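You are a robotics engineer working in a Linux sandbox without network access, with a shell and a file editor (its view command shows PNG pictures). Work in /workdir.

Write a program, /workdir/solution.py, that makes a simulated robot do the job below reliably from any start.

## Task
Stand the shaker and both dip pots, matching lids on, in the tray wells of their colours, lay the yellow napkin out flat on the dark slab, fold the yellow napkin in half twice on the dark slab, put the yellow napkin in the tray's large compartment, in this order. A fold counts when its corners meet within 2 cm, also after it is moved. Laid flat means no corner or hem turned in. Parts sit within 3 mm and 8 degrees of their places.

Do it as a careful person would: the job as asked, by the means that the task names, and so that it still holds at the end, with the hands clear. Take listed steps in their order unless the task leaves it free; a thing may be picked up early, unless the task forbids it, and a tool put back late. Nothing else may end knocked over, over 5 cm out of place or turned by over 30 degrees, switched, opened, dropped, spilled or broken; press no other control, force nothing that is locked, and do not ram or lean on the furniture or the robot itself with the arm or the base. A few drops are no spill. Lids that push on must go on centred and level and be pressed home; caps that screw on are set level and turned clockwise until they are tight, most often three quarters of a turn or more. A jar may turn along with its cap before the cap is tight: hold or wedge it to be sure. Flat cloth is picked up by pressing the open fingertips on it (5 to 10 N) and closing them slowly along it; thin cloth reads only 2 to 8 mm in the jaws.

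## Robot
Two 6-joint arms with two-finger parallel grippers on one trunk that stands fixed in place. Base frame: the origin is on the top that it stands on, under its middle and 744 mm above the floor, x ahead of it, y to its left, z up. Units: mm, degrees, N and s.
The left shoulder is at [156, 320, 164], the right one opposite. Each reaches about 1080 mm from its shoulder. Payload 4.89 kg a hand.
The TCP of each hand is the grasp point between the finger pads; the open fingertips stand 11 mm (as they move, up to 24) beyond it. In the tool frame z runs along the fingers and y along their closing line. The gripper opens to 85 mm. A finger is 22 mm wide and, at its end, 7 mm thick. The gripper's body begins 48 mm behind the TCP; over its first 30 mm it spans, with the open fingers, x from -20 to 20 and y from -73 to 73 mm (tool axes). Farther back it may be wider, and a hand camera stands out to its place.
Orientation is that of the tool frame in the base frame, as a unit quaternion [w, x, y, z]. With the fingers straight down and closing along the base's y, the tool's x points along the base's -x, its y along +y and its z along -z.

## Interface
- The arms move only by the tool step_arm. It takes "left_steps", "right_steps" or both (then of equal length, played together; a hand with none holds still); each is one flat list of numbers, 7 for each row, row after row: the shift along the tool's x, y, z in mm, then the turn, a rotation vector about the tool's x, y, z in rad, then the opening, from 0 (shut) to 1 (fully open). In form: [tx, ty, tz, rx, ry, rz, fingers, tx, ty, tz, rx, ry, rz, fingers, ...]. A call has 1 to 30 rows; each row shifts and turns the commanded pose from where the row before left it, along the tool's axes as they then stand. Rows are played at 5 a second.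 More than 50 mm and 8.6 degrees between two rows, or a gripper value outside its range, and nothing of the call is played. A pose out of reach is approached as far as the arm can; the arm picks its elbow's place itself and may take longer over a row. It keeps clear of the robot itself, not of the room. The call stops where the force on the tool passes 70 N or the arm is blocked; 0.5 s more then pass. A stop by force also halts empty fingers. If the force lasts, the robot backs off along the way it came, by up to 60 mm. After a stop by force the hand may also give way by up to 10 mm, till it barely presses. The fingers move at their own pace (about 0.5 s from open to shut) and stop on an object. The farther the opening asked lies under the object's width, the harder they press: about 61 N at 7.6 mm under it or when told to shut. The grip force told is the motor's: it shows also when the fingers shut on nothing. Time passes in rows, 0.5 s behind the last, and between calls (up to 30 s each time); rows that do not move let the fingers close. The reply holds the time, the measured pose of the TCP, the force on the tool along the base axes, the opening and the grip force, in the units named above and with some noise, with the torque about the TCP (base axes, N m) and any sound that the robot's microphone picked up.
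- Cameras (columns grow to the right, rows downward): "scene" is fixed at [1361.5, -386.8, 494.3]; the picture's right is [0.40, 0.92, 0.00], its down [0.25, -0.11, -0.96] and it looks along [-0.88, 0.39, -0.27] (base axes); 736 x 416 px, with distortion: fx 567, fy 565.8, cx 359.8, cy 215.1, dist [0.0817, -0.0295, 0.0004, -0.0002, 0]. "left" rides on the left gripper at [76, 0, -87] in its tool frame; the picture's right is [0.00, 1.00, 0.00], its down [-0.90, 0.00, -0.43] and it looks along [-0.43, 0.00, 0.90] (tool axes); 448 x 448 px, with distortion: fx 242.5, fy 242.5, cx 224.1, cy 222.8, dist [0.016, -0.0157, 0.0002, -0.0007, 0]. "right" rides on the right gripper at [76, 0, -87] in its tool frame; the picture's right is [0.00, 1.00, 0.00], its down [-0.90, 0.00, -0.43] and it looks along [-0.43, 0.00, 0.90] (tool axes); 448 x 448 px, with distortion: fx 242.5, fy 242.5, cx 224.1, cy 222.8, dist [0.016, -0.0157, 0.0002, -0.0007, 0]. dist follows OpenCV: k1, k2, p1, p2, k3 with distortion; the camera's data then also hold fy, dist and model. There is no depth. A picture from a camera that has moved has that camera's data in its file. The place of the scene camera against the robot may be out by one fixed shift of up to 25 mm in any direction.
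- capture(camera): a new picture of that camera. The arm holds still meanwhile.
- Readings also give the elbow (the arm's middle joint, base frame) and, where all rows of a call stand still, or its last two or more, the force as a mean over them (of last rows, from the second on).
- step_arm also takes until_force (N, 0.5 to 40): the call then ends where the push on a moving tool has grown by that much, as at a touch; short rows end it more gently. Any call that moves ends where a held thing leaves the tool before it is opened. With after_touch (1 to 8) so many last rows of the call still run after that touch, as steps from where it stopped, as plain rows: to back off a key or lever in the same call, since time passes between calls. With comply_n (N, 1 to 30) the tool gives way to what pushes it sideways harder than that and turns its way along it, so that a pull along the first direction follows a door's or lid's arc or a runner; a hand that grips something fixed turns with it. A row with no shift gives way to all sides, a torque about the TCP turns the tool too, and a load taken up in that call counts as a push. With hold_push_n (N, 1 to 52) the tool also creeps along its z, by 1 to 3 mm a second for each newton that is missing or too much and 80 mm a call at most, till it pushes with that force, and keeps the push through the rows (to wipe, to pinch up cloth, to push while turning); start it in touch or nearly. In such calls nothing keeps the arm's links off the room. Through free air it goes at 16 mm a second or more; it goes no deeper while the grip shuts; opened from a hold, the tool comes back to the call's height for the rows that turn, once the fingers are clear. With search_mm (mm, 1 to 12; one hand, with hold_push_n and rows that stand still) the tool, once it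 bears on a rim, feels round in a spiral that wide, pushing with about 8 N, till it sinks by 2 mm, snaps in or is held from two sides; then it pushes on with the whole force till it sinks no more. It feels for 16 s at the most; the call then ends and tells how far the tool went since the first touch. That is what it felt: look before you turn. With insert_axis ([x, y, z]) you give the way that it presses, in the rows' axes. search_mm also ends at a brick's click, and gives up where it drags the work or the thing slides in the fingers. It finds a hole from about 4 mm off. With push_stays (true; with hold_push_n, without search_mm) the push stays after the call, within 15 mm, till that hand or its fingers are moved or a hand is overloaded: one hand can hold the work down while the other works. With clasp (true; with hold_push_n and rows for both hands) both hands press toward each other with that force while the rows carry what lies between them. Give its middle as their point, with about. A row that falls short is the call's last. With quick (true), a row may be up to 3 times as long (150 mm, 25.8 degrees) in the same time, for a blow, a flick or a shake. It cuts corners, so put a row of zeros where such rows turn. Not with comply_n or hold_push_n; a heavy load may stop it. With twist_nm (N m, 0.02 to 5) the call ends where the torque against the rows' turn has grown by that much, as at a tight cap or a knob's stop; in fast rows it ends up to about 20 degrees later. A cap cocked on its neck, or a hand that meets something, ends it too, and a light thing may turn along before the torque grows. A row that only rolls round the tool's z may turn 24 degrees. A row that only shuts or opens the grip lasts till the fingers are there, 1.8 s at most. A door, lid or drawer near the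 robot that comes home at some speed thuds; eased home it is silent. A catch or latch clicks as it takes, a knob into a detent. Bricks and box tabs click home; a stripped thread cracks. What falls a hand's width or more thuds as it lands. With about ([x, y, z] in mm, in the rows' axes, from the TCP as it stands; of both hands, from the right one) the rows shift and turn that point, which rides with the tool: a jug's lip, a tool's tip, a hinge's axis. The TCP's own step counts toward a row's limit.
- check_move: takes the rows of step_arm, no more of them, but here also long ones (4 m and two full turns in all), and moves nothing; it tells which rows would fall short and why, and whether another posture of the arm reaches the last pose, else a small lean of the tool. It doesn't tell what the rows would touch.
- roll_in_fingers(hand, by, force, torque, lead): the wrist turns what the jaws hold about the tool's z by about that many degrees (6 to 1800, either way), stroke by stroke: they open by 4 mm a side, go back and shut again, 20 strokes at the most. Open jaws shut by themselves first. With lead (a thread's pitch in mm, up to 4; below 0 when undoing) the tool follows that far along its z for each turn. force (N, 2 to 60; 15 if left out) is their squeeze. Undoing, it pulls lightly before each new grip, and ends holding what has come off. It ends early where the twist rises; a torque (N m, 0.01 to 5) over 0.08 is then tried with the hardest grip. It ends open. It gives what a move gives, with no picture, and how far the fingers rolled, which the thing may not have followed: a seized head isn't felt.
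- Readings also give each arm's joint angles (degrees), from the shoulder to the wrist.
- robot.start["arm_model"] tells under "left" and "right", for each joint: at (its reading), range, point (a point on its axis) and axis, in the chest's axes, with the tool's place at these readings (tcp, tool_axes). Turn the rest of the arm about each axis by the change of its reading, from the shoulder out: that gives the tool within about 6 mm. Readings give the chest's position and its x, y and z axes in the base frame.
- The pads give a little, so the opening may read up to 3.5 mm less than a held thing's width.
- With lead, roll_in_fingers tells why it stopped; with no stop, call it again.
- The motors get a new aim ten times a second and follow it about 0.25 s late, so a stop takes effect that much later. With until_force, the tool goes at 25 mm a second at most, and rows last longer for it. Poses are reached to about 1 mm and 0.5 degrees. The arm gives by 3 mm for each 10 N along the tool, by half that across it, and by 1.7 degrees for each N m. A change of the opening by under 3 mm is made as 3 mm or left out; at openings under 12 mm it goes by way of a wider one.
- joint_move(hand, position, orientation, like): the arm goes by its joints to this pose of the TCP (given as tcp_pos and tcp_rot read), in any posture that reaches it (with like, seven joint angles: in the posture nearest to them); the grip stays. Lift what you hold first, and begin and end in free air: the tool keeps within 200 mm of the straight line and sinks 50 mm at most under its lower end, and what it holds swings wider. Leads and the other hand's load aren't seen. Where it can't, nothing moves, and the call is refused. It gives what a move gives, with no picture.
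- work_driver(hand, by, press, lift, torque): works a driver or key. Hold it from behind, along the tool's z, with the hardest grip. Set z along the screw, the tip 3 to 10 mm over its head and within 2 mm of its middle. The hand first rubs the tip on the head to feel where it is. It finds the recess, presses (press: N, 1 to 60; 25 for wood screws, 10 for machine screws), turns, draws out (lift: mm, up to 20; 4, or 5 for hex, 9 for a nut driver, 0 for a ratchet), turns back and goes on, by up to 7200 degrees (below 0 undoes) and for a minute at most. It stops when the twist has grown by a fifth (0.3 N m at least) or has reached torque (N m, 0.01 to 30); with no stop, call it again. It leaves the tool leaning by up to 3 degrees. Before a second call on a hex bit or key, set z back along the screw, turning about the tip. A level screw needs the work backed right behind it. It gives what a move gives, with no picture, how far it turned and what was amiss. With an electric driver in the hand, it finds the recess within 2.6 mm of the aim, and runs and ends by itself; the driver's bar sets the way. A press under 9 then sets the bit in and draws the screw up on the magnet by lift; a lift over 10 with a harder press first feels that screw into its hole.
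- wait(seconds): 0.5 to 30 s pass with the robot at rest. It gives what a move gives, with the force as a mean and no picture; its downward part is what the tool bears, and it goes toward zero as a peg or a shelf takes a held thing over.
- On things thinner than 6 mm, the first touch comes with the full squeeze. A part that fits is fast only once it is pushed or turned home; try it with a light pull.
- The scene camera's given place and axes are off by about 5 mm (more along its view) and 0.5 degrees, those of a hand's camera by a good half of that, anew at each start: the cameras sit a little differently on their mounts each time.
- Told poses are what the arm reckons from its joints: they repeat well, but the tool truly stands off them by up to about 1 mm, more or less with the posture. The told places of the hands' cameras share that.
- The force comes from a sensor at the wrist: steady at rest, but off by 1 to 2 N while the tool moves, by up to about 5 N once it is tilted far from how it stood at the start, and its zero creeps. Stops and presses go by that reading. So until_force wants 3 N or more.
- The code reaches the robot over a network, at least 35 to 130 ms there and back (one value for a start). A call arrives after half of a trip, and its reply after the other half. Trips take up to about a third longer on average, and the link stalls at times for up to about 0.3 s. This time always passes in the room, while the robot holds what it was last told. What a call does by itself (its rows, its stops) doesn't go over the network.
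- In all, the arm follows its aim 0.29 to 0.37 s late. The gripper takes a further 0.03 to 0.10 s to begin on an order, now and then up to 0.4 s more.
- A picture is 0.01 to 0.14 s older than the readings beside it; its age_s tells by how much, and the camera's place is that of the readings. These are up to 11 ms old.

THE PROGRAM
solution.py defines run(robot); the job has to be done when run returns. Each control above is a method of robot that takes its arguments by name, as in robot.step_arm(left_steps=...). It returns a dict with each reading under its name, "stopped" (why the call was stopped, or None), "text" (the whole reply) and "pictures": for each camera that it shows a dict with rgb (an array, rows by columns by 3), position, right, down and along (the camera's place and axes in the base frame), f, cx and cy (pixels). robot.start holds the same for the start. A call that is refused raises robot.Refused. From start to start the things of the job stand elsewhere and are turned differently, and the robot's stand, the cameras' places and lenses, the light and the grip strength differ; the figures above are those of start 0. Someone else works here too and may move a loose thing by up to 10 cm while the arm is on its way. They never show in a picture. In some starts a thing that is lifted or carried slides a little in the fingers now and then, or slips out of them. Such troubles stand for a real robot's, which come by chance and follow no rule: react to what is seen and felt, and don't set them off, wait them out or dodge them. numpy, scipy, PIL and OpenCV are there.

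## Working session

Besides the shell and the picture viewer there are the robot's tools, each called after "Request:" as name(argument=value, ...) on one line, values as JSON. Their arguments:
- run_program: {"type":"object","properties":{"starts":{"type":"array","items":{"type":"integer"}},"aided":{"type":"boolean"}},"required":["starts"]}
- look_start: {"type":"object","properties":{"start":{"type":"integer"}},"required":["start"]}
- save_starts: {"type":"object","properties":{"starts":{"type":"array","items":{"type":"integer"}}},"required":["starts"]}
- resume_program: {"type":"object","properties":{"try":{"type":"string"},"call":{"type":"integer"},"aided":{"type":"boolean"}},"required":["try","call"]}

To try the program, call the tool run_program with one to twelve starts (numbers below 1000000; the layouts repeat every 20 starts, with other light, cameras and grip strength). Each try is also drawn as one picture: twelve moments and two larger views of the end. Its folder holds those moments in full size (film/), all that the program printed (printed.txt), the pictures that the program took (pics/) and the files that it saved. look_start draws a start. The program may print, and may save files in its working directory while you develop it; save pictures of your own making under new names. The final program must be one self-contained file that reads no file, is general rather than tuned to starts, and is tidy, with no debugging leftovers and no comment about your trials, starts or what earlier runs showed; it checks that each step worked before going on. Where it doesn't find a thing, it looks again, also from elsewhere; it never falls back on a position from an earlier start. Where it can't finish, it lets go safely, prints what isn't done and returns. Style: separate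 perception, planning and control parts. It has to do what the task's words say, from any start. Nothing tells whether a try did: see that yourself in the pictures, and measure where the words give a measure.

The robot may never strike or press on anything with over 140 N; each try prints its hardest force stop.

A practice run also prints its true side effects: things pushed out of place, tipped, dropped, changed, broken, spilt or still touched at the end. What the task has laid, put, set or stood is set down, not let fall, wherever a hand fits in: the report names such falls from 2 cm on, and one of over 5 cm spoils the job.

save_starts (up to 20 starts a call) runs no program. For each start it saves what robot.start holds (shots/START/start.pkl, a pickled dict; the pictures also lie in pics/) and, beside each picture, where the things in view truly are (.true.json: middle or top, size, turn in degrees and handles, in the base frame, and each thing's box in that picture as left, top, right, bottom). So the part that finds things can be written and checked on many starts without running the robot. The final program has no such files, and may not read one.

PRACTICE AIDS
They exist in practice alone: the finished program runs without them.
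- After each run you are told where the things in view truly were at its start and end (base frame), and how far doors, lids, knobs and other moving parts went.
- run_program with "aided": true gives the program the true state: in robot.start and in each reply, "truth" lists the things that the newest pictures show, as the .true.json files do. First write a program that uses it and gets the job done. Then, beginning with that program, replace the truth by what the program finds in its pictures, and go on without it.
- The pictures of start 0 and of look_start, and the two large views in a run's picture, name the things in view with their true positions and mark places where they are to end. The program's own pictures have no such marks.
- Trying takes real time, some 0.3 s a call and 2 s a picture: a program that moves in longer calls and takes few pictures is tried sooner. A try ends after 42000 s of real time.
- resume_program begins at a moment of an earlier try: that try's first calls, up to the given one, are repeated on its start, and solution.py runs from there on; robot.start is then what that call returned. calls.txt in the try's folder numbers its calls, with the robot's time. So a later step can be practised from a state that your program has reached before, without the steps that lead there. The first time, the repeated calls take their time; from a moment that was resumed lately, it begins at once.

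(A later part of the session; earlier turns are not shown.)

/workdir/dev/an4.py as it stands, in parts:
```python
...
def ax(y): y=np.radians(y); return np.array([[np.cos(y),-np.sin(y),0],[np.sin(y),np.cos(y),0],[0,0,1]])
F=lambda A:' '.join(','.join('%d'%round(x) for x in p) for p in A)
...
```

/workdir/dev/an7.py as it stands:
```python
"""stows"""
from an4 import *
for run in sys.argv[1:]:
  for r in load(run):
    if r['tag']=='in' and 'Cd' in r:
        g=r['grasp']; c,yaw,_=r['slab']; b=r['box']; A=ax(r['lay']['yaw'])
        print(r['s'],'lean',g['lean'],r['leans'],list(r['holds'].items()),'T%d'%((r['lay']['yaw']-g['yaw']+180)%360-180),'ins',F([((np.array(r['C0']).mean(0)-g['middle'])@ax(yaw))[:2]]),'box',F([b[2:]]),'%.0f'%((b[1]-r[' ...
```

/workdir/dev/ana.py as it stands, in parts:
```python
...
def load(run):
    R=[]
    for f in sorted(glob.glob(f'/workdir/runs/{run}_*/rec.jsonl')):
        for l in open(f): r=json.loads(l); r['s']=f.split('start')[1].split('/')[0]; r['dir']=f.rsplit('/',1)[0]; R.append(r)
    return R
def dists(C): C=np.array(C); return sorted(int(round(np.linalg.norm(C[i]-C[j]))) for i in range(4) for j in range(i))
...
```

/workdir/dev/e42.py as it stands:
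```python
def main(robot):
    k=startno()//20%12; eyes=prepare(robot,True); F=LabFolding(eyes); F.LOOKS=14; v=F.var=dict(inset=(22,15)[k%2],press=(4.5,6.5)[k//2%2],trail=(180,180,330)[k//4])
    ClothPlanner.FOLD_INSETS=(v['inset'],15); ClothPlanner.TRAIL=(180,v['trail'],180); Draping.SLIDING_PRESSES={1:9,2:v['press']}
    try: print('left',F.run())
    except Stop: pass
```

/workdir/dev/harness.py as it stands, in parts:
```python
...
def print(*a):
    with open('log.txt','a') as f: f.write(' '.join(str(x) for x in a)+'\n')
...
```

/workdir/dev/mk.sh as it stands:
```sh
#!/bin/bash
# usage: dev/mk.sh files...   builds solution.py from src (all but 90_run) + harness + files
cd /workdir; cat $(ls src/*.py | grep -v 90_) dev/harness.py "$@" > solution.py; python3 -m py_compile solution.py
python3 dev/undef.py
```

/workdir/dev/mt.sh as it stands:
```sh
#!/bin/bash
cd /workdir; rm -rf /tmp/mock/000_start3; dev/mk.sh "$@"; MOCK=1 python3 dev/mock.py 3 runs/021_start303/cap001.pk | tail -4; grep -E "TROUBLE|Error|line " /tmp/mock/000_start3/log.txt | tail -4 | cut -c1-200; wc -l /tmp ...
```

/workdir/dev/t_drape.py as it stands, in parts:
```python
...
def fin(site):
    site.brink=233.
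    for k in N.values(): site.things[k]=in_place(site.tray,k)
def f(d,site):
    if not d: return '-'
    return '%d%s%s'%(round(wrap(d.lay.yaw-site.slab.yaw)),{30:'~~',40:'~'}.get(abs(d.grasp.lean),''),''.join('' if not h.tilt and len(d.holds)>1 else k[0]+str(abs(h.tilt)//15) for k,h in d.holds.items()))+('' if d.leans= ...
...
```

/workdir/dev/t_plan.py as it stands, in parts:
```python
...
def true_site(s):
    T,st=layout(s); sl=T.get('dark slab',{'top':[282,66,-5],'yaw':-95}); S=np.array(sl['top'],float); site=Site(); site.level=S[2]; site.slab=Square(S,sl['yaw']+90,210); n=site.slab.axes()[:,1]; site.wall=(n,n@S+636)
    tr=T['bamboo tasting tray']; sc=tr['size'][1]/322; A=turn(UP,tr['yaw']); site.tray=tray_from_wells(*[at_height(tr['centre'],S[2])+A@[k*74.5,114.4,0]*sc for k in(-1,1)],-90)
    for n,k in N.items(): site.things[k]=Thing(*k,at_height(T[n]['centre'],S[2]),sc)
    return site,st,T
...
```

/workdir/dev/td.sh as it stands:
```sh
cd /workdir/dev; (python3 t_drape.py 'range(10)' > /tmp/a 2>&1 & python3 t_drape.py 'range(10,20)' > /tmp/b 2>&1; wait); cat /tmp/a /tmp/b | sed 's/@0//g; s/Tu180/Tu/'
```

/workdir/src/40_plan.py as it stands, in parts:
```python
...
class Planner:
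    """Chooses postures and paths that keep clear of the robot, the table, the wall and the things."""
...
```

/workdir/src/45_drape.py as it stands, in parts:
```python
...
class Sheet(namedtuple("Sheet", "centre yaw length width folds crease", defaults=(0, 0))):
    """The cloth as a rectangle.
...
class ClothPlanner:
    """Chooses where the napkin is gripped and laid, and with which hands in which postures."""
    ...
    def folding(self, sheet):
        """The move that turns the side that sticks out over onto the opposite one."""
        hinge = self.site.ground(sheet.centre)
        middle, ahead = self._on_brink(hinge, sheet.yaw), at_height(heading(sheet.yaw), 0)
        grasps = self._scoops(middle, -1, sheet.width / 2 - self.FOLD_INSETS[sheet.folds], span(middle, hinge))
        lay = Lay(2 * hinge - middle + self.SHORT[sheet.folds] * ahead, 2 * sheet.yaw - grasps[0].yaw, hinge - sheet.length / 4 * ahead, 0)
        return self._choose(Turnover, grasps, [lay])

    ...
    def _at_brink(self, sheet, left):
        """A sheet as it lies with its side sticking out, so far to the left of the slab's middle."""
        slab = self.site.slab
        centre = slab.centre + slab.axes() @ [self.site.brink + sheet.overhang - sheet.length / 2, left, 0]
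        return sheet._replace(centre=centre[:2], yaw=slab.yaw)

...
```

```bash
cd /workdir && time dev/mt.sh dev/w.py dev/e42.py; cat dev/mock.py
```

```text
mock done 3 353
10 /tmp/mock/000_start3/rec.jsonl
"""kinematic mock: python3 dev/mock.py START [resume_cap.pk] -> runs solution.py in /tmp/mock/000_startS, pictures faked from a flat ortho texture"""
import sys,os,pickle,json,numpy as np,runpy,cv2,glob
from scipy.spatial.transform import Rotation as Rot
S=int(sys.argv[1]); st=pickle.load(open(f'/workdir/shots/{S%20}/start.pkl','rb')); T={}
for c in('scene','left','right'): T.update({t['name']:t for t in json.load(open(f'/workdir/shots/{S%20}/pics/000_{c}.true.json'))['things']})
tex=st['pictures']['scene']
if len(sys.argv)>2:
    d=pickle.load(open(sys.argv[2],'rb')); st.update(d['read']); T.update(d['truth']); tex=d['pic']
st['truth']=list(T.values()); z0=T['salsa pot']['foot_top_z'][0] if 'salsa pot' in T else -5
sl=T.get('dark slab',{'top':[316,68,z0],'yaw':-94,'name':'dark slab'}); T['dark slab']=sl; st['truth']=list(T.values()); WN=-np.array([np.cos(np.radians(sl['yaw'])),np.sin(np.radians(sl['yaw'])),0]); WD=WN@sl['top']+635
G=runpy.run_path('/workdir/solution.py')
class R:
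    class Refused(Exception): pass
    def __init__(s):
        s.start=st; s.t=0; s.P={h:(np.array(st[h+'_tcp_pos']),Rot.from_quat(np.roll(st[h+'_tcp_rot'],-1)).as_matrix()) for h in('left','right')}; s.w={h:st[h+'_width'] for h in s.P}; s.minroom=999
    def rep(s,stopped=None):
        r={'time':s.t,'stopped':stopped,'text':'every row is in reach','truth':st['truth']}
        for h,(p,M) in s.P.items():
            q=G['arm_joints'](h,G['Pose'](p,M))
            r.update({h+'_tcp_pos':p.round(1).tolist(),h+'_tcp_rot':np.roll(Rot.from_matrix(M).as_quat(),1).tolist(),h+'_ft_force':[0,0,0],h+'_width':max(s.w[h],1.8),h+'_grip_force':0 if s.w[h]>5 else 30,h+'_joint angles':np.insert(q,2,0).tolist()})
        return r
    def step_arm(s,left_steps=None,right_steps=None,**kw):
        A={h:np.reshape(v,(-1,7)) for h,v in(('left',left_steps),('right',right_steps)) if v is not None}; n=len(list(A.values())[0]); assert 1<=n<=30 and all(len(v)==n for v in A.values())
        for i in range(n):
            for h,v in A.items():
                r=v[i]; assert np.linalg.norm(r[:3])<=50 and np.degrees(np.linalg.norm(r[3:6]))<=8.6 and 0<=r[6]<=1,r
                p,M=s.P[h]; s.P[h]=(p+M@r[:3],M@Rot.from_rotvec(r[3:6]).as_matrix()); s.w[h]=r[6]*85
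            q={h:G['arm_joints'](h,G['Pose'](*s.P[h])) for h in s.P}
            for h in A:
                o=G['OTHER'][h]; L=G['arm_shape'](h,q[h],s.w[h])[1]; room=np.nan_to_num(min(G['own_room'](q[h],L),G['mutual_room'](L,G['arm_shape'](o,q[o],s.w[o])[1]),WD-(np.maximum(L.starts@WN,L.ends@WN)+L.radii)[2:].max()),nan=-999)
                if room<min(0,s.minroom-5): s.minroom=room; print('ROOM',round(float(room)),h,round(s.t,1),s.P[h][0].round(),q[h].round())
            s.t+=.2
            if 'until_force' in kw and min(s.P[h][0][2] for h in A)<z0+24: return s.rep('force changed')
        s.t+=.6; s.minroom=999; return s.rep()
    def wait(s,seconds): s.t+=seconds; return s.rep()
    def check_move(s,**kw): return s.rep()
    def capture(s,camera):
        pic=dict(st['pictures'][camera])
        if camera!='scene':
            p,M=s.P[camera]; pic.update(position=p+M@[76,0,-87],right=M[:,1],down=M@[-.9026,0,-.4305],along=M@[-.4305,0,.9026])
            v,u=np.mgrid[:448,:448]; d=pic['along']+((u-pic['cx'])/pic['f'])[...,None]*pic['right']+((v-pic['cy'])/pic['f'])[...,None]*pic['down']
            X=pic['position']+d*((z0-pic['position'][2])/np.minimum(d[...,2],-1e-3))[...,None]-tex['position']; z=X@tex['along']
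            pic['rgb']=cv2.remap(np.asarray(tex['rgb']),(X@tex['right']/z*tex['f']+tex['cx']).astype('f'),(X@tex['down']/z*tex['f']+tex['cy']).astype('f'),1)
        return dict(s.rep(),pictures={camera:pic})
d=f'/tmp/mock/000_start{S}'; os.makedirs(d,exist_ok=True); os.chdir(d)
for f in glob.glob('*'): os.remove(f)
r=R(); G['run'](r); print('mock done',S,round(r.t))
real	0m14.457s
user	0m12.062s
sys	0m0.235s
```

```bash
cd /workdir/dev && cat ana.py an4.py an5.py; python3 an5.py 034 | cut -c1-250; python3 an7.py 034 032 031| cut -c1-250
```

```text
import json,glob,sys,numpy as np
def load(run):
    R=[]
    for f in sorted(glob.glob(f'/workdir/runs/{run}_*/rec.jsonl')):
        for l in open(f): r=json.loads(l); r['s']=f.split('start')[1].split('/')[0]; r['dir']=f.rsplit('/',1)[0]; R.append(r)
    return R
def dists(C): C=np.array(C); return sorted(int(round(np.linalg.norm(C[i]-C[j]))) for i in range(4) for j in range(i))
if __name__=='__main__':
    R=load(sys.argv[1]); s=None
    for r in R:
        if r['s']!=s: s=r['s']; print('\n'+s,end=': ')
        print(r['tag']+('F' if r.get('full') else '')+('' if 'end' in r else '!')+('~' if min(r.get('W2',[1]))<.5 else '')+':%d'%(100*r['open'])+'*'*r['flat'],end=' ')
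"""corners relative to the grasp before (fwd,left), hanging (fwd,left,down), laid (back,left)"""
from ana import *
def ax(y): y=np.radians(y); return np.array([[np.cos(y),-np.sin(y),0],[np.sin(y),np.cos(y),0],[0,0,1]])
F=lambda A:' '.join(','.join('%d'%round(x) for x in p) for p in A)
def rel(r):
    g,l=r['grasp'],r['lay']; B=(np.array(r['C0'])-g['middle'])@ax(g['yaw']); H=(np.array(r['Ch'])-np.mean(r['Ph'],0))@ax(l['yaw']); L=(np.array(r['C1'])-l['end'])@ax(l['yaw']); return B,H,L
if __name__=='__main__':
  for r in load(sys.argv[1]):
    if r['tag']==sys.argv[2] and 'Ch' in r and (len(sys.argv)<4 or r['s'] in sys.argv[3]):
        B,H,L=rel(r); print(r['s'],'T%d'%((r['lay']['yaw']-r['grasp']['yaw']+180)%360-180),'B',F(B[:,:2]),'| H',F(H*[1,1,-1]),'| L',F(L[:,:2]*[-1,1]))
"""fold 2: corners (ahead, left) from the grasp; fixed corners' shift; flap minus fixed corner, held and released"""
from an4 import *
for r in load(sys.argv[1]):
    if r['tag']=='f2' and 'Cd' in r:
        g=r['grasp']; A=ax(g['yaw']); B,R,D,L=[(np.array(r[k])-g['middle'])@A for k in('C0','Cr','Cd','C1')]; o=np.argsort(B[:,0]); m,f=o[:2],o[2:]
        print(r['s'],r['leans'],[h[2] for h in r['holds'].values()],'T%d'%((r['lay']['yaw']-g['yaw']+180)%360-180),'h%d'%g['half'],'B',F(B[m]),'R',F(R[m]),'| fix',F([(D-B)[f].mean(0)[:2],(L-D)[f].mean(0)[:2]]),'| held',F(D[m]-D[f].mean(0)),'| laid',F(L[m]-L[f].mean(0)),'W',[w[1] for w in r['W'][-1]])
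1441 [0, 40] [-15, -15] T0 h64 B -21,-83,-10 -18,-76,1 R -15,-81,24 -12,-76,23 | fix 2,1 1,-1 | held -16,-6,24 -19,0,18 | laid -6,-8,2 -8,-2,0 W [30.0, 30.0]
1488 [0, 40] [-15, -15] T0 h64 B -26,-79,4 -23,-81,-4 R -19,-76,30 -16,-79,26 | fix 4,0 -1,0 | held -16,3,30 -16,-1,30 | laid -1,0,1 -8,-4,3 W [30.0, 30.0]
1505 [0, 25] [0, 30] T1 h66 B -26,-81,3 -17,-72,2 R -14,-71,27 -7,-67,23 | fix -2,-1 2,2 | held -13,7,34 -17,10,24 | laid 1,-3,2 -5,5,2 W [30.0, 30.0]
1532 [0, 40] [30, 0] T2 h66 B -25,-81,-2 -14,-25,0 R -16,-79,26 -10,-26,16 | fix 0,-1 6,0 | held -7,3,22 -56,127,-4 | laid -4,3,3 -60,127,-2 W [30.0, 30.0]
1547 [0, 10] [-15, -15] T0 h66 B -9,83,2 10,77,1 R -4,83,21 12,78,7 | fix -4,1 2,-2 | held -17,4,16 -27,0,4 | laid -2,2,1 -20,-6,15 W [30.0, 30.0]
1582 [0, 10] [-15, -15] T1 h65 B -21,-71,-10 -19,-81,-13 R -15,-69,26 -14,-78,25 | fix 6,0 0,0 | held -14,7,28 -15,-2,28 | laid 12,8,2 9,2,6 W [30.0, 30.0]
1619 [0, 40] [-15, -15] T-1 h66 B -17,80,-6 -15,83,-3 R -9,78,22 -7,81,21 | fix 0,0 1,2 | held -14,0,26 -16,3,20 | laid -13,4,3 -12,5,2 W [30.0, 30.0]
1629 [0, 40] [-15, -15] T0 h65 B -19,-83,-9 -15,-79,0 R -13,-80,24 -10,-76,22 | fix 3,1 10,1 | held -18,-7,25 -22,-4,19 | laid -10,-9,1 -11,-4,1 W [30.0, 30.0]
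1441 lean 55 [0, 20] [('left', [0, 90, 0])] T-78 ins 23,78 box 203,483 12 err 27,210 open 0.15 D 14 188
1488 lean -55 [0, 35] [('left', [0, 90, 0])] T76 ins 26,76 box 165,173 1 err -2,2 open 0.27 D 12 23
1505 lean 40 [0, 35] [('left', [0, 90, 0])] T-4 ins 16,80 box 174,165 2 err 3,1 open 0.26 D 17 82
1532 lean 55 [0, 35] [('left', [0, -90, 30])] T34 ins -9,66 box 188,139 1 err -21,-3 open 0.25 D 138 186
1547 lean 55 [20, 20] [('left', [0, -90, 15])] T-5 ins 19,-75 box 160,158 -3 err -3,5 open 0.25 D 29 102
1582 lean 55 [0, 20] [('left', [0, 90, 15])] T-78 ins 13,78 box 163,165 4 err -5,0 open 0.25 D 15 105
1619 lean -55 [0, 20] [('left', [0, -90, 15])] T-76 ins 25,-75 box 199,142 -42 err 27,-135 open 0.25 D 18 166
1629 lean 55 [0, 35] [('left', [0, 90, 15])] T-95 ins 22,78 box 159,166 0 err -5,1 open 0.26 D 16 106
1022 lean -55 [0, 20] [('left', [0, 90, 0])] T100 ins 15,-31 box 207,97 11 err -19,37 open 0.15 D 14 28
1146 lean -55 [0, 35] [('left', [0, 90, -15])] T96 ins 6,-30 box 265,153 -17 err -63,38 open 0.25 D 24 263
1163 lean 55 [0, 35] [('left', [0, -90, 0])] T-6 ins 20,-31 box 178,114 5 err -12,-28 open 0.17 D 21 21
960 lean 55 [0, 35] [('left', [0, 90, 15])] T-27 ins 19,-32 box 219,162 0 err 1,-30 open 0.23 D 16 15
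781 lean 40 [0, 35] [('left', [0, 90, 0])] T-78 ins 15,27 box 166,158 -8 err 0,7 open 0.26 D 19 9
827 lean 40 [20, 20] [('left', [0, -90, 15])] T-5 ins 11,-74 box 202,168 -20 err -12,-30 open 0.27 D 26 138
892 lean 40 [0, 35] [('left', [0, 90, 0])] T-55 ins 16,74 box 164,164 2 err 1,-2 open 0.27 D 18 17
939 lean 40 [0, 35] [('left', [0, 90, 0])] T-76 ins 18,46 box 169,169 -4 err 1,6 open 0.27 D 19 19
950 lean -40 [0, 35] [('left', [0, 90, 15])] T78 ins 16,76 box 166,162 0 err 2,1 open 0.26 D 17 12
```

```bash
cd /workdir/dev && time bash td.sh
```

```text
0 Sp90r2 Sl(9s) Fl90l2r1@40 Sl@40 Tur2l1^4 Sl@106 Tu180r1l1^4 Sl@122 St-27l0 22s
1 Sp-80l1r2@-28 Sl@-28 Fl5l2 Sl@-25 Tur1l2 Sl@-117 Tu180r1l1 Sl@-107 St-78l1 13s
2 Sp90r2 Sl Fl85l2r1@-28 Sl@-28 Tul1^1 Sl@-120 Tu180r1l1^2 Sl@-110 St-79l0^1 17s
3 Sp100r1l1 Sl Fl-90l1^1 Sl@-25 Tul1 Sl@-117 Tu180l2 Sl@-107 St-7l1 14s
4 Sp100r1l1 Sl Fl85l2r1@-28 Sl@-28 Tul1 Sl@-120 Tu180l2 Sl@-110 St-22l0 14s
5 Sp110r1l1 Sl Fl-85^2@28 Sl@28 Tu^2 Sl@-64 Tu180l2 Sl@-79 St-5l1 20s
6 Sp90r1l2 Sl Fl-85^1 Sl@-25 Tul1^1 Sl@-117 Tu180r1l1^1 Sl@-107 St-84l1 12s
7 Sp90l2r1 Sl Fl90^1 Sl@25 Tur1 Sl@116 Tu180r2 Sl@107 St-5l1^2 14s
8 Sl Sp90r2 Sl Fl5l2@-28 Sl@-28 Tur1l2 Sl@-120 Tu180r1l1 Sl@-110 St-14l1 14s
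9 Sp90r2 Sl Fl-90^1@28 Sl@28 Tul1^1 Sl@-64 Tu180r1l1 Sl@-79 St-96l1 13s
10 Sp90r1l1 Sl Fl85l2r1 Sl Tul1 Sl@-92 Tu180l2^1 Sl@-107 St-101l1 11s
11 Sp90r2 Sl Fl0l2@-28 Sl@-28 Tul1 Sl@-120 Tu180l2 Sl@-110 St-1l0 11s
12 Sp90l2 Sl Fl-85l1@-28 Sl@-28 Tur1l2 Sl@-120 Tu180r1l1^1 Sl@-110 St-56l1^1 13s
13 Sp90r2 Sl Fl0l2@-28 Sl@-28 Tul1 Sl@-120 Tu180l2^1 Sl@-110 St-98l0 14s
14 Sp100r1l1 Sl Fl-90^1 Sl Tul1^1 Sl@-92 Tu180l2 Sl@-107 St-29l1 11s
15 Sp100l2 Sl Fl-85l1r2 Sl Tur1 Sl@91 Tu180r2 Sl@107 St-72l1^2 14s
16 Sp90r1l1^2 Sl Fl-5l1r1@-28 Sl@-3 Tur2^1 Sl@-70 Tu180r1l2^3 Sl@-85 St-86r1 20s
17 Sp90r2 Sl Fl-85l1 Sl@-25 Tul2 Sl@-117 Tu180r1l1 Sl@-107 St-70l0 11s
18 Sp90r1l1 Sl Fl85l1^1 Sl Tul1 Sl@-91 Tu180l2 Sl@-107 St-83l1 13s
19 Sp90r2 Sl Fl90l1@-28 Sl@-28 Tur1 Sl@63 Tu180r2 Sl@79 St13r2 13s
real	2m32.381s
user	4m41.707s
sys	0m1.082s
```

```bash
cd /workdir && for s in 1441 1619; do echo == $s; grep -n -A14 "wrin" runs/034_start$s/log.txt | cut -c1-190 | head -20; done; grep -l "left the tool" runs/03[0-4]_*/log.txt | wc -l;  grep -h "left the tool" runs/03[2-4]_*/log.txt | cut -c1-170
```

```text
== 1441
577:tag 147 wrin
578-  #553 t1019.0 step L [302.3, 557.4, 260.4] F[-0.6, 0.4, 0.1] w2.8 g54  
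579-  #554 t1020.4 step L [281.4, 640.2, 261.4] F[-0.4, -0.3, 0.8] w2.8 g54  
580-  #555 t1027.1 step L [309.9, 481.4, 53.3] F[-1.1, 0.7, 0.8] w2.8 g55  
581-  #556 t1028.5 step L [314.2, 457.1, 38.2] F[-0.8, 0.8, 2.5] w2.8 g55  
582-  #557 cap148 left
583-tag 148 wdin
584-  #558 t1030.0 step L [313.9, 457.0, 43.0] F[-0.2, 0.5, 1.2] w30.0 g0  
585-  #559 t1031.6 step L [319.6, 427.2, 64.8] F[-1.2, 1.1, 1.5] w30.0 g0  
586-  #560 cap149 left
587-tag 149 wpin
588-  #561 t1034.5 step L [315.0, 452.9, 35.1] F[0.3, 0.1, 0.8] w10.4 g0  
589-  #562 t1035.7 wait L [315.0, 452.9, 35.0] F[0.7, 0.1, 0.8] w10.4 g0 R [440.8, -285.6, 366.4] F[-0.6, -0.4, 0.0] w84.8 g0  
590-  #563 t1037.1 step L [315.0, 452.9, 34.0] F[-0.2, 0.0, 0.8] w10.4 g0  
591-  #564 t1038.5 step L [315.0, 452.9, 31.7] F[-0.8, 0.0, 1.1] w10.4 g0  
== 1619
445:tag 76 wrin
446-  #425 t908.7 step L [331.7, 211.0, 257.4] F[0.0, 0.7, -0.2] w3.1 g23  
447-  #426 t915.5 step L [313.7, 372.7, 48.0] F[0.9, -0.4, 0.4] w3.1 g23  
448-  #427 t917.7 step L [310.8, 397.3, 33.4] F[1.4, -0.1, 1.6] w3.1 g49  
449-  #428 cap077 left
450-tag 77 wdin
451-  #429 t919.3 step L [310.8, 397.4, 37.4] F[0.4, 0.1, 0.1] w30.1 g0  
452-  #430 t920.9 step L [307.2, 427.2, 59.9] F[0.4, 0.3, 0.9] w30.1 g0  
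453-  #431 cap078 left
454-tag 78 wpin
455-  #432 t923.9 step L [310.5, 401.7, 30.4] F[-0.1, 1.1, 0.7] w9.1 g0  
456-  #433 t925.0 wait L [310.5, 401.8, 30.5] F[-0.2, 1.1, 0.5] w9.1 g0 R [494.1, -164.7, 415.4] F[0.0, 1.4, -0.1] w85.0 g0  
457-  #434 t926.5 step L [310.7, 401.9, 28.3] F[-0.2, 1.1, 0.3] w9.1 g0  
458-  #435 t928.0 step L [310.6, 401.9, 27.4] F[0.3, 1.2, 0.5] w9.1 g0  
459-  #436 t929.4 step L [310.8, 401.9, 25.4] F[0.6, 1.0, 0.5] w9.1 g0  
30
  #322 t535.8 step L [493.5, 121.1, 16.7] F[0.0, 0.2, 0.3] w0.0 g63 stopped in row 2 (left hand): the held thing left the tool; the commanded pose is now the measured one
  #287 t511.2 step L [527.6, 104.5, 16.6] F[0.5, -0.1, 1.8] w2.0 g0 R [505.9, -103.5, 17.4] F[1.3, 0.0, 2.4] w2.0 g0 stopped in row 7 (right hand): the held thing left th
  #444 t815.0 step L [465.8, 56.3, 15.8] F[0.7, 0.2, 1.4] w2.3 g5 R [442.5, -108.7, 17.5] F[1.4, 0.0, 2.2] w2.3 g3 stopped in row 7 (right hand): the held thing left the 
  #474 t883.2 step L [436.3, -26.7, 95.9] F[-0.4, 0.5, 0.4] w1.6 g0 R [272.1, -9.1, 94.7] F[1.4, 1.2, 0.6] w3.6 g15 stopped in row 26 (left hand): the held thing left the
  #84 t145.3 step L [119.1, -189.8, 168.3] F[-0.5, -0.5, -0.3] w25.1 g0 stopped in row 4 (left hand): the held thing left the tool; the commanded pose is now the measured
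grey shaker: a move stopped in row 4 (left hand): the held thing left the tool; the commanded pose is now the measured one
  #326 t528.8 step L [445.7, -105.3, 175.9] F[-0.6, -0.6, -0.1] w5.9 g0 stopped in row 5 (left hand): the held thing left the tool; the commanded pose is now the measured
green lid: a move stopped in row 5 (left hand): the held thing left the tool; the commanded pose is now the measured one
  #361 t599.5 step L [486.3, -86.1, 175.6] F[0.0, -0.8, -0.3] w5.3 g0 stopped in row 5 (left hand): the held thing left the tool; the commanded pose is now the measured o
green lid: a move stopped in row 5 (left hand): the held thing left the tool; the commanded pose is now the measured one
  #51 t81.7 step R [117.3, -151.5, 156.2] F[4.0, -0.1, 0.0] w24.0 g0 stopped in row 6 (right hand): the held thing left the tool; the commanded pose is now the measured o
grey shaker: a move stopped in row 6 (right hand): the held thing left the tool; the commanded pose is now the measured one
  #336 t604.4 step L [552.7, 120.7, 50.6] F[0.7, 0.0, -0.2] w7.9 g16 R [541.1, -39.3, 50.5] F[-1.5, 0.8, -0.4] w1.6 g0 stopped in row 2 (right hand): the held thing left 
  #379 t680.6 step R [527.2, -80.5, 50.0] F[-1.6, 1.6, 0.1] w44.4 g0 stopped in row 1 (left hand): the held thing left the tool; the commanded pose is now the measured on
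  #431 t773.1 step L [427.1, -94.2, 49.7] F[0.2, -0.5, -0.6] w1.9 g18 R [279.9, -12.2, 49.5] F[1.1, 1.8, -0.4] w3.1 g0 stopped in row 2 (right hand): the held thing left 
  #445 t793.4 step L [470.5, 137.3, 292.2] F[0.8, -0.9, -0.4] w1.9 g19 R [306.0, 172.4, 292.3] F[1.3, 1.7, 0.3] w2.4 g0 stopped in row 15 (right hand): the held thing lef
  #149 t252.4 step R [399.4, -373.4, 163.1] F[-0.6, 0.4, 0.0] w6.8 g0 stopped in row 5 (right hand): the held thing left the tool; the commanded pose is now the measured 
green lid: a move stopped in row 5 (right hand): the held thing left the tool; the commanded pose is now the measured one
  #329 t581.2 step L [519.4, 160.0, 42.8] F[0.1, -0.9, -1.5] w1.9 g35 R [501.9, -46.9, 42.7] F[0.3, -0.8, -0.5] w0.0 g72 stopped in row 3 (right hand): the held thing lef
  #99 t164.1 step R [-86.7, 65.3, 91.5] F[0.1, -0.6, 1.0] w24.8 g0 stopped in row 2 (right hand): the held thing left the tool; the commanded pose is now the measured one
grey shaker: a move stopped in row 2 (right hand): the held thing left the tool; the commanded pose is now the measured one
  #580 t1110.6 step L [457.8, 157.2, 63.8] F[-0.8, -0.6, -0.1] w64.5 g0 stopped in row 4 (left hand): the held thing left the tool; the commanded pose is now the measured
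napkin: a move stopped in row 4 (left hand): the held thing left the tool; the commanded pose is now the measured one
  #600 t1145.6 step L [466.6, 171.5, 64.5] F[-0.4, -0.2, 0.1] w64.5 g0 stopped in row 4 (left hand): the held thing left the tool; the commanded pose is now the measured 
napkin: a move stopped in row 4 (left hand): the held thing left the tool; the commanded pose is now the measured one
  #622 t1186.6 step L [387.8, 111.3, 24.1] F[-0.5, 0.0, -0.1] w1.9 g0 stopped in row 1 (left hand): the held thing left the tool; the commanded pose is now the measured o
  #273 t500.4 step L [153.5, 62.7, 26.3] F[0.0, 0.0, 0.6] w2.0 g5 R [452.4, 79.8, 23.1] F[0.0, 0.2, -1.0] w2.0 g0 stopped in row 1 (right hand): the held thing left the t
  #367 t684.4 step L [461.7, -79.2, 67.1] F[0.6, 0.0, 0.9] w64.3 g0 stopped in row 4 (left hand): the held thing left the tool; the commanded pose is now the measured one
napkin: a move stopped in row 4 (left hand): the held thing left the tool; the commanded pose is now the measured one
  #513 t974.0 step R [315.0, -229.2, 506.7] F[0.1, 0.4, 0.2] w0.0 g0 stopped in row 1 (right hand): the held thing left the tool; the commanded pose is now the measured o
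  #123 t237.4 step L [334.0, 244.2, 157.2] F[0.4, -1.0, -0.7] w4.5 g0 stopped in row 14 (left hand): the held thing left the tool; the commanded pose is now the measured 
green lid: a move stopped in row 14 (left hand): the held thing left the tool; the commanded pose is now the measured one
  #358 t688.7 step R [332.1, -226.2, 16.8] F[0.5, -0.4, 1.8] w31.2 g0 stopped in row 1 (right hand): the held thing left the tool; the commanded pose is now the measured 
  #227 t460.7 step R [350.8, 43.7, 226.4] F[0.5, -0.4, -0.7] w0.0 g48 stopped in row 7 (right hand): the held thing left the tool; the commanded pose is now the measured 
  #283 t584.6 step L [272.0, 210.5, 23.2] F[0.2, 0.6, 0.3] w2.4 g60 R [421.8, 234.7, 23.4] F[1.0, 0.3, -1.3] w2.4 g2 stopped in row 1 (right hand): the held thing left th
  #583 t1201.5 step R [260.0, -325.1, 507.0] F[-0.1, 0.3, 0.0] w2.1 g0 stopped in row 29 (right hand): the held thing left the tool; the commanded pose is now the measure
  #392 t723.8 step L [488.7, -48.1, 48.6] F[0.3, -0.1, -0.7] w64.3 g0 stopped in row 3 (left hand): the held thing left the tool; the commanded pose is now the measured o
napkin: a move stopped in row 3 (left hand): the held thing left the tool; the commanded pose is now the measured one
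  #149 t264.0 step L [420.1, 113.3, 18.6] F[-0.7, 1.3, 0.8] w2.4 g2 R [293.1, 80.0, 17.1] F[-0.1, 0.5, 1.0] w2.4 g3 stopped in row 1 (left hand): the held thing left the 
  #52 t84.6 step R [281.2, -5.9, 239.1] F[-0.9, -0.7, -0.7] w25.6 g0 stopped in row 8 (right hand): the held thing left the tool; the commanded pose is now the measured o
grey shaker: a move stopped in row 8 (right hand): the held thing left the tool; the commanded pose is now the measured one
  #259 t407.4 step R [475.6, -264.5, 184.3] F[0.0, 0.1, 0.0] w44.0 g0 stopped in row 5 (right hand): the held thing left the tool; the commanded pose is now the measured 
green pot: a move stopped in row 5 (right hand): the held thing left the tool; the commanded pose is now the measured one
  #477 t921.8 step L [546.6, 42.6, 24.1] F[1.8, -0.7, -1.2] w8.4 g0 R [542.0, -80.7, 23.6] F[2.0, -1.5, -2.5] w8.8 g0 stopped in row 18 (right hand): the held thing left 
napkin: a move stopped in row 18 (right hand): the held thing left the tool; the commanded pose is now the measured one
  #461 t912.0 step L [492.2, -44.6, 59.4] F[0.4, 1.1, -1.0] w64.3 g0 stopped in row 4 (left hand): the held thing left the tool; the commanded pose is now the measured on
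  #109 t224.3 step L [330.7, 23.9, 212.7] F[-1.0, -1.7, -0.8] w5.9 g0 stopped in row 12 (left hand): the held thing left the tool; the commanded pose is now the measured 
red lid: a move stopped in row 12 (left hand): the held thing left the tool; the commanded pose is now the measured one
  #155 t282.8 step L [242.3, 185.3, 24.8] F[0.2, -0.4, 0.1] w2.4 g6 R [377.7, 175.9, 25.9] F[-1.7, 1.1, 0.3] w2.4 g1 stopped in row 1 (right hand): the held thing left th
  #351 t698.6 step L [417.6, -138.2, 67.4] F[-0.3, -0.2, 0.3] w64.3 g0 stopped in row 4 (left hand): the held thing left the tool; the commanded pose is now the measured 
```

```bash
cd /workdir/dev && cat t_plan.py | head -30; cat > t_x.py <<'E'
from t_drape import *
for s in (0,16,2):
    site,_,T=true_site(s); fin(site); P=ClothPlanner(Planner(site)); sl=site.slab
    for L in (320,330):
      o=[]
      for v in (-125,-100,-75,-50,-25,0,25,50,75,100,125):
        m=P.folding(P._at_brink(Sheet(sl.centre[:2],0,L,165,1,1),v)); o+=['%d:%s/%d'%(v,f(m,site)[3:],m.worth) if m else '%d:-'%v]
      print(s,L,*o)
E
python3 t_x.py; cat ../src/30_kin.py
```

```text
import sys,time; sys.path.insert(0,'dev'); from data import *; from lay import layout
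G=src(); globals().update(G)
N={'pepper shaker':('grey','shaker'),'salsa pot':('red','pot'),'guacamole pot':('green','pot'),'salsa pot lid':('red','lid'),'guacamole pot lid':('green','lid')}
def true_site(s):
    T,st=layout(s); sl=T.get('dark slab',{'top':[282,66,-5],'yaw':-95}); S=np.array(sl['top'],float); site=Site(); site.level=S[2]; site.slab=Square(S,sl['yaw']+90,210); n=site.slab.axes()[:,1]; site.wall=(n,n@S+636)
    tr=T['bamboo tasting tray']; sc=tr['size'][1]/322; A=turn(UP,tr['yaw']); site.tray=tray_from_wells(*[at_height(tr['centre'],S[2])+A@[k*74.5,114.4,0]*sc for k in(-1,1)],-90)
    for n,k in N.items(): site.things[k]=Thing(*k,at_height(T[n]['centre'],S[2]),sc)
    return site,st,T
if __name__=='__main__':
  for s in range(20):
    site,st,T=true_site(s); pl=Planner(site); J={h:np.delete(st[h+'_joint angles'],2) for h in HANDS}; o=[]; t0=time.time()
    f=lambda p:'%s%d'%(p[0][0],round(np.degrees(np.arccos(min(1,-p[1][2,2]))))) if p else 'NONE'
    for k in N.values():
        th=site.things[k]; goal=(site.things[k[0],'pot'] if k[1]=='lid' else site.tray.wells[k[0]]).seat(); p=pl.transfer(th,goal,J)
        sp=site.slab.centre+site.slab.axes()@[120,-120,0]
        o.append(f(p) if p else f(pl.transfer(th,sp,J))+'>'+f(pl.transfer(th._replace(foot=sp),goal,J))); site.things[k]=th._replace(foot=goal)
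    print(s,*o,'%.1fs'%(time.time()-t0),len(pl.rests('left')))
0 320 -125:- -100:- -75:- -50:- -25:0r1l2^4/-1 0:0r1l2^3/4 25:0l2^4/7 50:0r1l1^4/15 75:0r1l1^3/14 100:0r1l1^4/8 125:-
0 330 -125:- -100:- -75:- -50:- -25:- 0:0r1l2^4/-1 25:0l2^4/5 50:0r1l1^4/7 75:0r1l1^4/10 100:0~r2l1^4/-9 125:-
16 320 -125:- -100:- -75:0r1l2^3/4 -50:0r1l2^2/10 -25:0r1l2^1/16 0:0r1l2^1/16 25:0l2^2/19 50:0r1l1^4/6 75:- 100:- 125:-
16 330 -125:- -100:- -75:0r1l2^3/4 -50:0r1l2^2/10 -25:0r1l2^2/10 0:0r1l2^1/16 25:0r1l2^1/16 50:- 75:- 100:- 125:-
2 320 -125:0l2^1/25 -100:0r1l1^1/35 -75:0r1l1^1/35 -50:0r1l1^2/29 -25:0r2^1/25 0:0r1l1^3/23 25:0r1l1^3/23 50:0r1l1^4/17 75:0r2^3/13 100:0r2^3/13 125:0r2^3/7
2 330 -125:0l2^1/23 -100:0r1l1^1/35 -75:0r1l1^1/33 -50:0r1l1^2/29 -25:0r1l1^3/23 0:0r1l1^3/23 25:0r2^2/19 50:0r2l1^1/16 75:0r2^3/13 100:0r2^3/11 125:0r2^4/4
# ======================================================================================
# Planning: the arms
# ======================================================================================

SHOULDER = np.array([60.0, -420.0, 164.0])  # of the right arm; the left arm is its mirror image
MIRROR = {"right": np.array([1.0, 1.0, 1.0]), "left": np.array([1.0, -1.0, 1.0])}
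UPPER_ARM, FOREARM, WRIST_DROP, WRIST_SIDE, ARM_SIDE, HAND_LENGTH = 425.0, 392.0, 100.0, 127.0, 134.0, 242.0
JOINT_RANGE = np.array([[-170, 170], [-95, 112], [2, 164], [-66, 273], [-170, 170], [-175, 175]], float)
CAMERA_MOUNT = np.array([76.0, 0.0, -87.0])
TRUNK = capsules([((0, 0, 0), (0, 0, 40), 50), ((-80, 0, 95), (55, 0, 95), 27), ((-80, 0, 102), (-80, 0, 102), 32),
                  ((-5, 0, 100), (-170, 0, 800), 18)])
STAND, MOVING, OUTER, ARM, WRIST, HAND, FINGERS = np.s_[:3, 2:, 4:, :8, 5:8, 8:, 12:]


def arm_joints(hand, pose):
    """Joint angles for poses of the TCP (elbow up); NaN where out of reach."""
    mirror = MIRROR[hand]
    x_tool, z_tool = pose.rot[..., 0] * mirror, pose.rot[..., 2] * mirror
    wrist = pose.pos * mirror - HAND_LENGTH * z_tool - SHOULDER
    with np.errstate(invalid="ignore", divide="ignore"):
        q1 = np.arctan2(wrist[..., 1], wrist[..., 0]) - np.arcsin(ARM_SIDE / np.hypot(wrist[..., 0], wrist[..., 1]))
        out = np.stack([np.cos(q1), np.sin(q1), 0 * q1], -1)
        side = np.cross(UP, out)
        drop = unit(np.cross(z_tool, side))
        fore_end = wrist - WRIST_DROP * drop
        r, z = dot(fore_end, out), fore_end[..., 2]
        q3 = np.arccos((r * r + z * z - UPPER_ARM ** 2 - FOREARM ** 2) / (2 * UPPER_ARM * FOREARM))
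    q2 = np.arctan2(r, z) - np.arctan2(FOREARM * np.sin(q3), UPPER_ARM + FOREARM * np.cos(q3))
    q4 = q2 + q3 + np.pi - (np.arctan2(dot(drop, out), drop[..., 2]) + np.pi / 2) % (2 * np.pi)
    q5 = np.arccos(np.clip(dot(z_tool, side), -1, 1))
    q6 = np.arctan2(dot(x_tool, np.cross(drop, z_tool)), -dot(x_tool, drop))
    return np.degrees(np.stack([wrap(q1, 2 * np.pi), q2, q3, q4, q5, q6], -1))


def arm_shape(hand, joints, opening=FULL_OPENING):
    """The TCP's pose and the arm's links, from its base to the fingers, for sets of joint angles."""
    q1, q2, q3, q4, q5, q6 = np.moveaxis(np.radians(joints), -1, 0)[..., None]
    out = np.concatenate([np.cos(q1), np.sin(q1), 0 * q1], -1)
    side = np.cross(UP, out)
    upper, fore, drop = (np.sin(a) * out + np.cos(a) * UP for a in (q2, q2 + q3, q2 + q3 + np.pi / 2 - q4))
    z_tool = np.cos(q5) * side + np.sin(q5) * np.cross(side, drop)
    x_tool = np.sin(q6) * np.cross(drop, z_tool) - np.cos(q6) * drop
    y_tool = np.cross(z_tool, x_tool)
    shoulder = SHOULDER + 0 * out
    elbow = shoulder + UPPER_ARM * upper
    fore_end = elbow + FOREARM * fore + (ARM_SIDE - WRIST_SIDE) * side
    wrist = fore_end + WRIST_DROP * drop + WRIST_SIDE * side
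    tcp = wrist + HAND_LENGTH * z_tool
    opening = np.asarray(opening)[..., None]
    knuckle, tip = (28 + 0.28 * opening) * y_tool, (opening / 2 + 2) * y_tool
    camera, box = tcp + 76 * x_tool - 95 * z_tool, tcp - 55 * x_tool - 95 * z_tool
    tips = tcp + (tip_reach(opening) - 11) * z_tool
    links = capsules([
        (shoulder - 164 * UP, shoulder + 10 * UP, 72),
        (shoulder + 38 * side, shoulder + 158 * side, 60),
        (shoulder + 138 * side, shoulder + 138 * side + 400 * upper, 50),
        (elbow + 27 * side, elbow + 147 * side, 55),
        (elbow + 7 * side, fore_end, 38),
        (fore_end - 20 * side, fore_end + 120 * side, 40),
        (wrist - 110 * drop, wrist + 10 * drop, 40),
        (wrist - 20 * z_tool, tcp - 142 * z_tool, 40),
        (tcp - 142 * z_tool, tcp - 110 * z_tool, 38),
        (camera, camera, 28),
        (box, box, 25),
        (tcp - 55 * z_tool - knuckle, tcp - 55 * z_tool + knuckle, 22),
        (tips + tip, tcp - 35 * z_tool + tip + 12 * y_tool, 12),
        (tips - tip, tcp - 35 * z_tool - tip - 12 * y_tool, 12)])
    mirror = MIRROR[hand]
    x_tool, z_tool = x_tool * mirror, z_tool * mirror
    pose = Pose(tcp * mirror, np.stack([x_tool, np.cross(z_tool, x_tool), z_tool], -1))
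    return pose, Capsules(links.starts * mirror, links.ends * mirror, links.radii)


def own_room(joints, links):
    """How much room (mm) postures leave to the arm itself, the trunk, the joints' ends and singular postures."""
    lift, bend, pitch = np.moveaxis(np.radians(joints[..., 1:4]), -1, 0)
    wrist_reach = UPPER_ARM * np.sin(lift) + FOREARM * np.sin(lift + bend) + WRIST_DROP * np.cos(lift + bend - pitch)
    return np.min([gap(part(links, WRIST), part(links, STAND)) - 30, stand_room(links, links),
                   gap(part(links, np.s_[2:12]), TRUNK) - 14, gap(part(links, FINGERS), TRUNK) - 6,
                   4 * np.minimum(joints - JOINT_RANGE[:, 0], JOINT_RANGE[:, 1] - joints).min(-1) - 12,
                   4 * (joints[..., 2] - 16), 4 * (65 - abs(joints[..., 4] - 90)), wrist_reach - 90], axis=0)


def stand_room(links, stand_links):
    """A hand's room to an arm's stand, round which the robot keeps a wide berth."""
    return (gap(part(links, HAND), part(stand_links, STAND)) - 24) / 2


def mutual_room(links, other_links):
    """How much room the two arms leave to each other."""
    return np.min([gap(part(links, ARM), other_links) - 15, gap(links, part(other_links, ARM)) - 15,
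                   stand_room(links, other_links), gap(part(links, HAND), part(other_links, HAND)) - 4], axis=0)
```

```bash
cd /workdir/dev && cat > an11.py <<'E'
"""stows: corners before (out,left,z), scooped, hanging (fwd,left,down from fingertips), laid-held and final (fwd,left,z from the lay's end)"""
from an4 import *
for run in sys.argv[1:]:
  for r in load(run):
    if r['tag']=='in' and 'Cd' in r:
        g,l=r['grasp'],r['lay']; A=ax(l['yaw']); B=(np.array(r['C0'])-g['middle'])@ax(r['slab'][1])
        print(r['s'],g['lean'],r['leans'][1],'B',F(B),*(['| H',F((np.array(r['Ch'])-r['Ph'][0])@A*[1,1,-1])] if 'Ch' in r else []),'| D',F((np.array(r['Cd'])-l['end'])@A),'| L',F((np.array(r['C1'])-l['end'])@A),dists(r['C1'])[-1])
E
python3 an11.py 031 034
```

```text
781 40 35 B 14,29,6 14,27,-7 16,26,-8 17,26,11 | D 10,26,27 11,22,28 11,22,27 11,25,32 | L 26,24,6 25,22,1 27,22,1 26,22,10 9
827 40 20 B 9,-73,1 17,-76,-5 15,-73,18 1,-73,16 | D 18,-71,3 24,-68,3 1,-72,32 -112,-110,0 | L 17,-72,1 24,-76,0 13,-75,16 -110,-110,0 138
892 40 35 B 20,80,6 21,69,-7 6,75,0 17,70,11 | D 15,79,28 23,63,16 10,72,6 8,75,29 | L 24,79,3 27,67,0 11,72,0 18,73,13 17
939 40 35 B 15,42,-1 24,40,5 17,58,0 17,44,0 | D 11,42,22 14,41,34 12,61,25 11,45,25 | L 24,41,1 29,40,6 24,58,1 24,44,2 19
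950 -40 35 B 18,80,12 16,73,-4 15,77,-4 16,73,10 | D 23,-77,14 14,-73,23 9,-77,22 22,-72,14 | L 25,-79,1 21,-74,4 15,-77,7 25,-74,0 12
1441 55 20 B 22,80,-4 19,85,1 21,73,-2 28,75,-1 | D 28,72,12 22,79,17 19,70,20 21,73,21 | L -116,-149,191 -37,-134,199 -57,-138,350 -147,-81,342 188
1488 -55 35 B 26,76,-4 25,78,-4 30,71,-2 24,80,-6 | D 11,-77,30 22,-75,18 28,-68,21 7,-80,28 | L 22,-78,4 26,-78,3 33,-70,0 15,-81,6 23
1505 40 35 B 21,80,-9 22,81,4 13,76,3 9,85,2 | D 40,3,11 21,78,14 17,77,11 -18,46,-1 | L 41,0,2 22,80,2 17,77,1 -19,47,-1 82
1532 55 35 B 20,85,-17 22,77,-4 -101,21,3 21,81,-3 | D 15,3,2 -8,36,2 -170,-9,17 -7,34,2 | L 15,3,2 -6,36,2 -170,-9,17 -7,34,2 186
1547 55 20 B 18,-80,-3 16,-78,-11 21,-64,14 23,-76,-1 | D 24,-73,0 -7,21,0 12,-61,18 23,-67,4 | L 23,-75,0 -9,22,0 19,-62,13 23,-72,2 102
1582 55 20 B 9,84,4 16,79,9 17,77,-6 10,71,-1 | D 11,83,8 -45,-1,4 24,15,0 12,68,0 | L 11,85,2 -47,-2,3 22,14,0 13,72,0 105
1619 -55 20 B 21,-83,-5 22,-79,-16 28,-69,-4 30,-70,-5 | D 19,80,22 13,77,30 26,64,26 24,65,26 | L -13,-82,0 -56,-242,-6 -115,-179,-6 -6,-183,-6 166
1629 55 35 B 18,82,-8 21,86,1 23,73,0 28,72,0 | D 24,-23,5 20,81,8 23,68,10 25,70,16 | L 24,-23,1 21,82,3 25,71,2 28,72,3 106
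```

```bash
cd /workdir/dev && python3 - <<'E'
from an4 import *
for run in ('024','026','027','028','029','030'):
  for r in load(run):
    if r['tag'] in('in','carry','k','K') or r['tag'].startswith('K'):
        try: print(run,r['s'],r['tag'],r.get('held'),'D',dists(r['C0'])[-1],dists(r['C1'])[-1],'open',r.get('open'),'W',[w[0][2] for w in r.get('W',[]) if isinstance(w,list)][:4] if run>'026' else '', r.get('leans'), F([r['box'][2:]]) if 'box' in r else '')
        except Exception as e: print(run,r['s'],r['tag'],e)
print({r['tag'] for r in load('024')})
E
```

```text
027 261 in True D 136 172 open 0.31 W [13.3, 13.3, 13.5] None 257,176
027 282 in True D 32 73 open 0.25 W [46.3, 47.5, 46.1] None 169,174
027 303 in True D 102 248 open 0.41 W [35.7, 36.1, 36.1] None 252,275
027 345 in True D 74 190 open 0.35 W [13.8, 13.7, 14.2] None 232,212
027 366 in True D 15 14 open 0.26 W [18.0, 17.3, 17.4] None 164,162
027 387 in True D 34 39 open 0.27 W [91.5, 91.5, 91.9] None 172,172
027 450 in True D 38 57 open 0.26 W [4.4, 4.3, 6.5] None 173,180
027 471 in True D 17 31 open 0.25 W [6.9, 6.5, 6.3] None 165,160
028 252 in False D 104 104 open 0.27 W [61.4, 61.1, 0.0] None 170,170
028 252 in False D 104 103 open 0.27 W [0.2, 61.5, 0.2] None 171,170
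028 252 in False D 103 103 open 0.27 W [61.7, 61.5, 61.2] None 168,172
028 252 in False D 103 103 open 0.26 W [61.7, 61.3, 0.1] None 172,170
028 273 in True D 122 179 open 0.34 W [40.9, 40.8, 41.7] None 282,169
028 336 in True D 42 160 open 0.28 W [14.5, 14.6, 15.1] None 237,166
028 357 in True D 15 65 open 0.29 W [8.1, 6.0, 7.4] None 183,191
028 378 in True D 51 185 open 0.43 W [45.2, 44.9, 44.9] None 259,244
028 399 in False D 66 63 open 0.29 W [39.9, 40.2, 40.2] None 185,178
028 399 in False D 63 62 open 0.3 W [39.7, 39.9, 0.1] None 186,178
028 399 in False D 62 62 open 0.29 W [40.0, 39.6, 40.3] None 185,178
028 399 in False D 62 62 open 0.3 W [40.7, 0.0, 0.0] None 184,178
028 401 in True D 12 130 open 0.29 W [44.0, 20.2, 19.9, 20.7] None 237,153
028 445 in True D 56 192 open 0.36 W [0.1, 17.7, 17.9, 17.4] None 195,243
029 273 in True D 46 202 open 0.32 W [5.0, 4.8, 5.2] None 284,158
029 315 in True D 56 154 open 0.31 W [40.5, 41.1, 40.9] None 279,142
029 336 in True D 35 38 open 0.25 W [15.9, 14.0, 15.3] None 173,156
029 378 in True D 26 15 open 0.26 W [19.1, 19.7, 19.0] None 168,169
029 399 in True D 10 66 open 0.28 W [18.1, 18.1, 18.5] None 191,181
029 399 in True D 66 265 open 0.45 W [6.1, 5.7, 6.5] None 254,277
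029 423 in True D 76 215 open 0.34 W [6.3, 5.7, 5.8] None 248,219
030 481 in False D 13 15 open 0.26 W [72.5, 72.6, 72.4] None 162,166
030 481 in True D 15 182 open 0.27 W [1.0, 1.2, 90.7] None 249,165
030 523 in True D 14 10 open 0.26 W [14.2, 13.3, 13.7] None 166,163
030 544 in True D 14 211 open 0.31 W [14.9, 14.3, 14.4] None 283,145
030 586 in True D 31 31 open 0.25 W [33.0, 32.2, 32.2] None 156,174
030 607 in True D 30 112 open 0.25 W [30.6, 13.1, 13.4, 14.8] None 233,137
030 628 in False D 30 28 open 0.26 W [33.9, 0.0, 33.4] None 161,167
030 628 in False D 28 29 open 0.25 W [0.0, 33.5, 0.0] None 160,167
030 649 in True D 8 165 open 0.32 W [4.3, 4.1, 4.2] None 236,185
030 670 in True D 14 18 open 0.26 W [81.6, 81.5, 81.7] None 161,165
030 691 in True D 180 45 open 0.26 W [13.0, 13.0, 13.3] None 177,156
030 712 in True D 18 18 open 0.26 W [70.7, 70.8, 70.8] None 164,164
{'f1G1R3', 'f2R3', 'sG1E3', 'f1G1R4', 'f1G1R2', 'sG5E2', 'sG0E5', 'sG0E3', 'stip', 'sG0E4', 'sG5E4', 'sG1E2', 'cK1', 'sG5E5', 'sG1E4', 'cK3', 'sG1E5', 'f2R0', 'cK0', 'f2R4', 'sG0E2', 'sG5E3', 'f1G5R2'}
```

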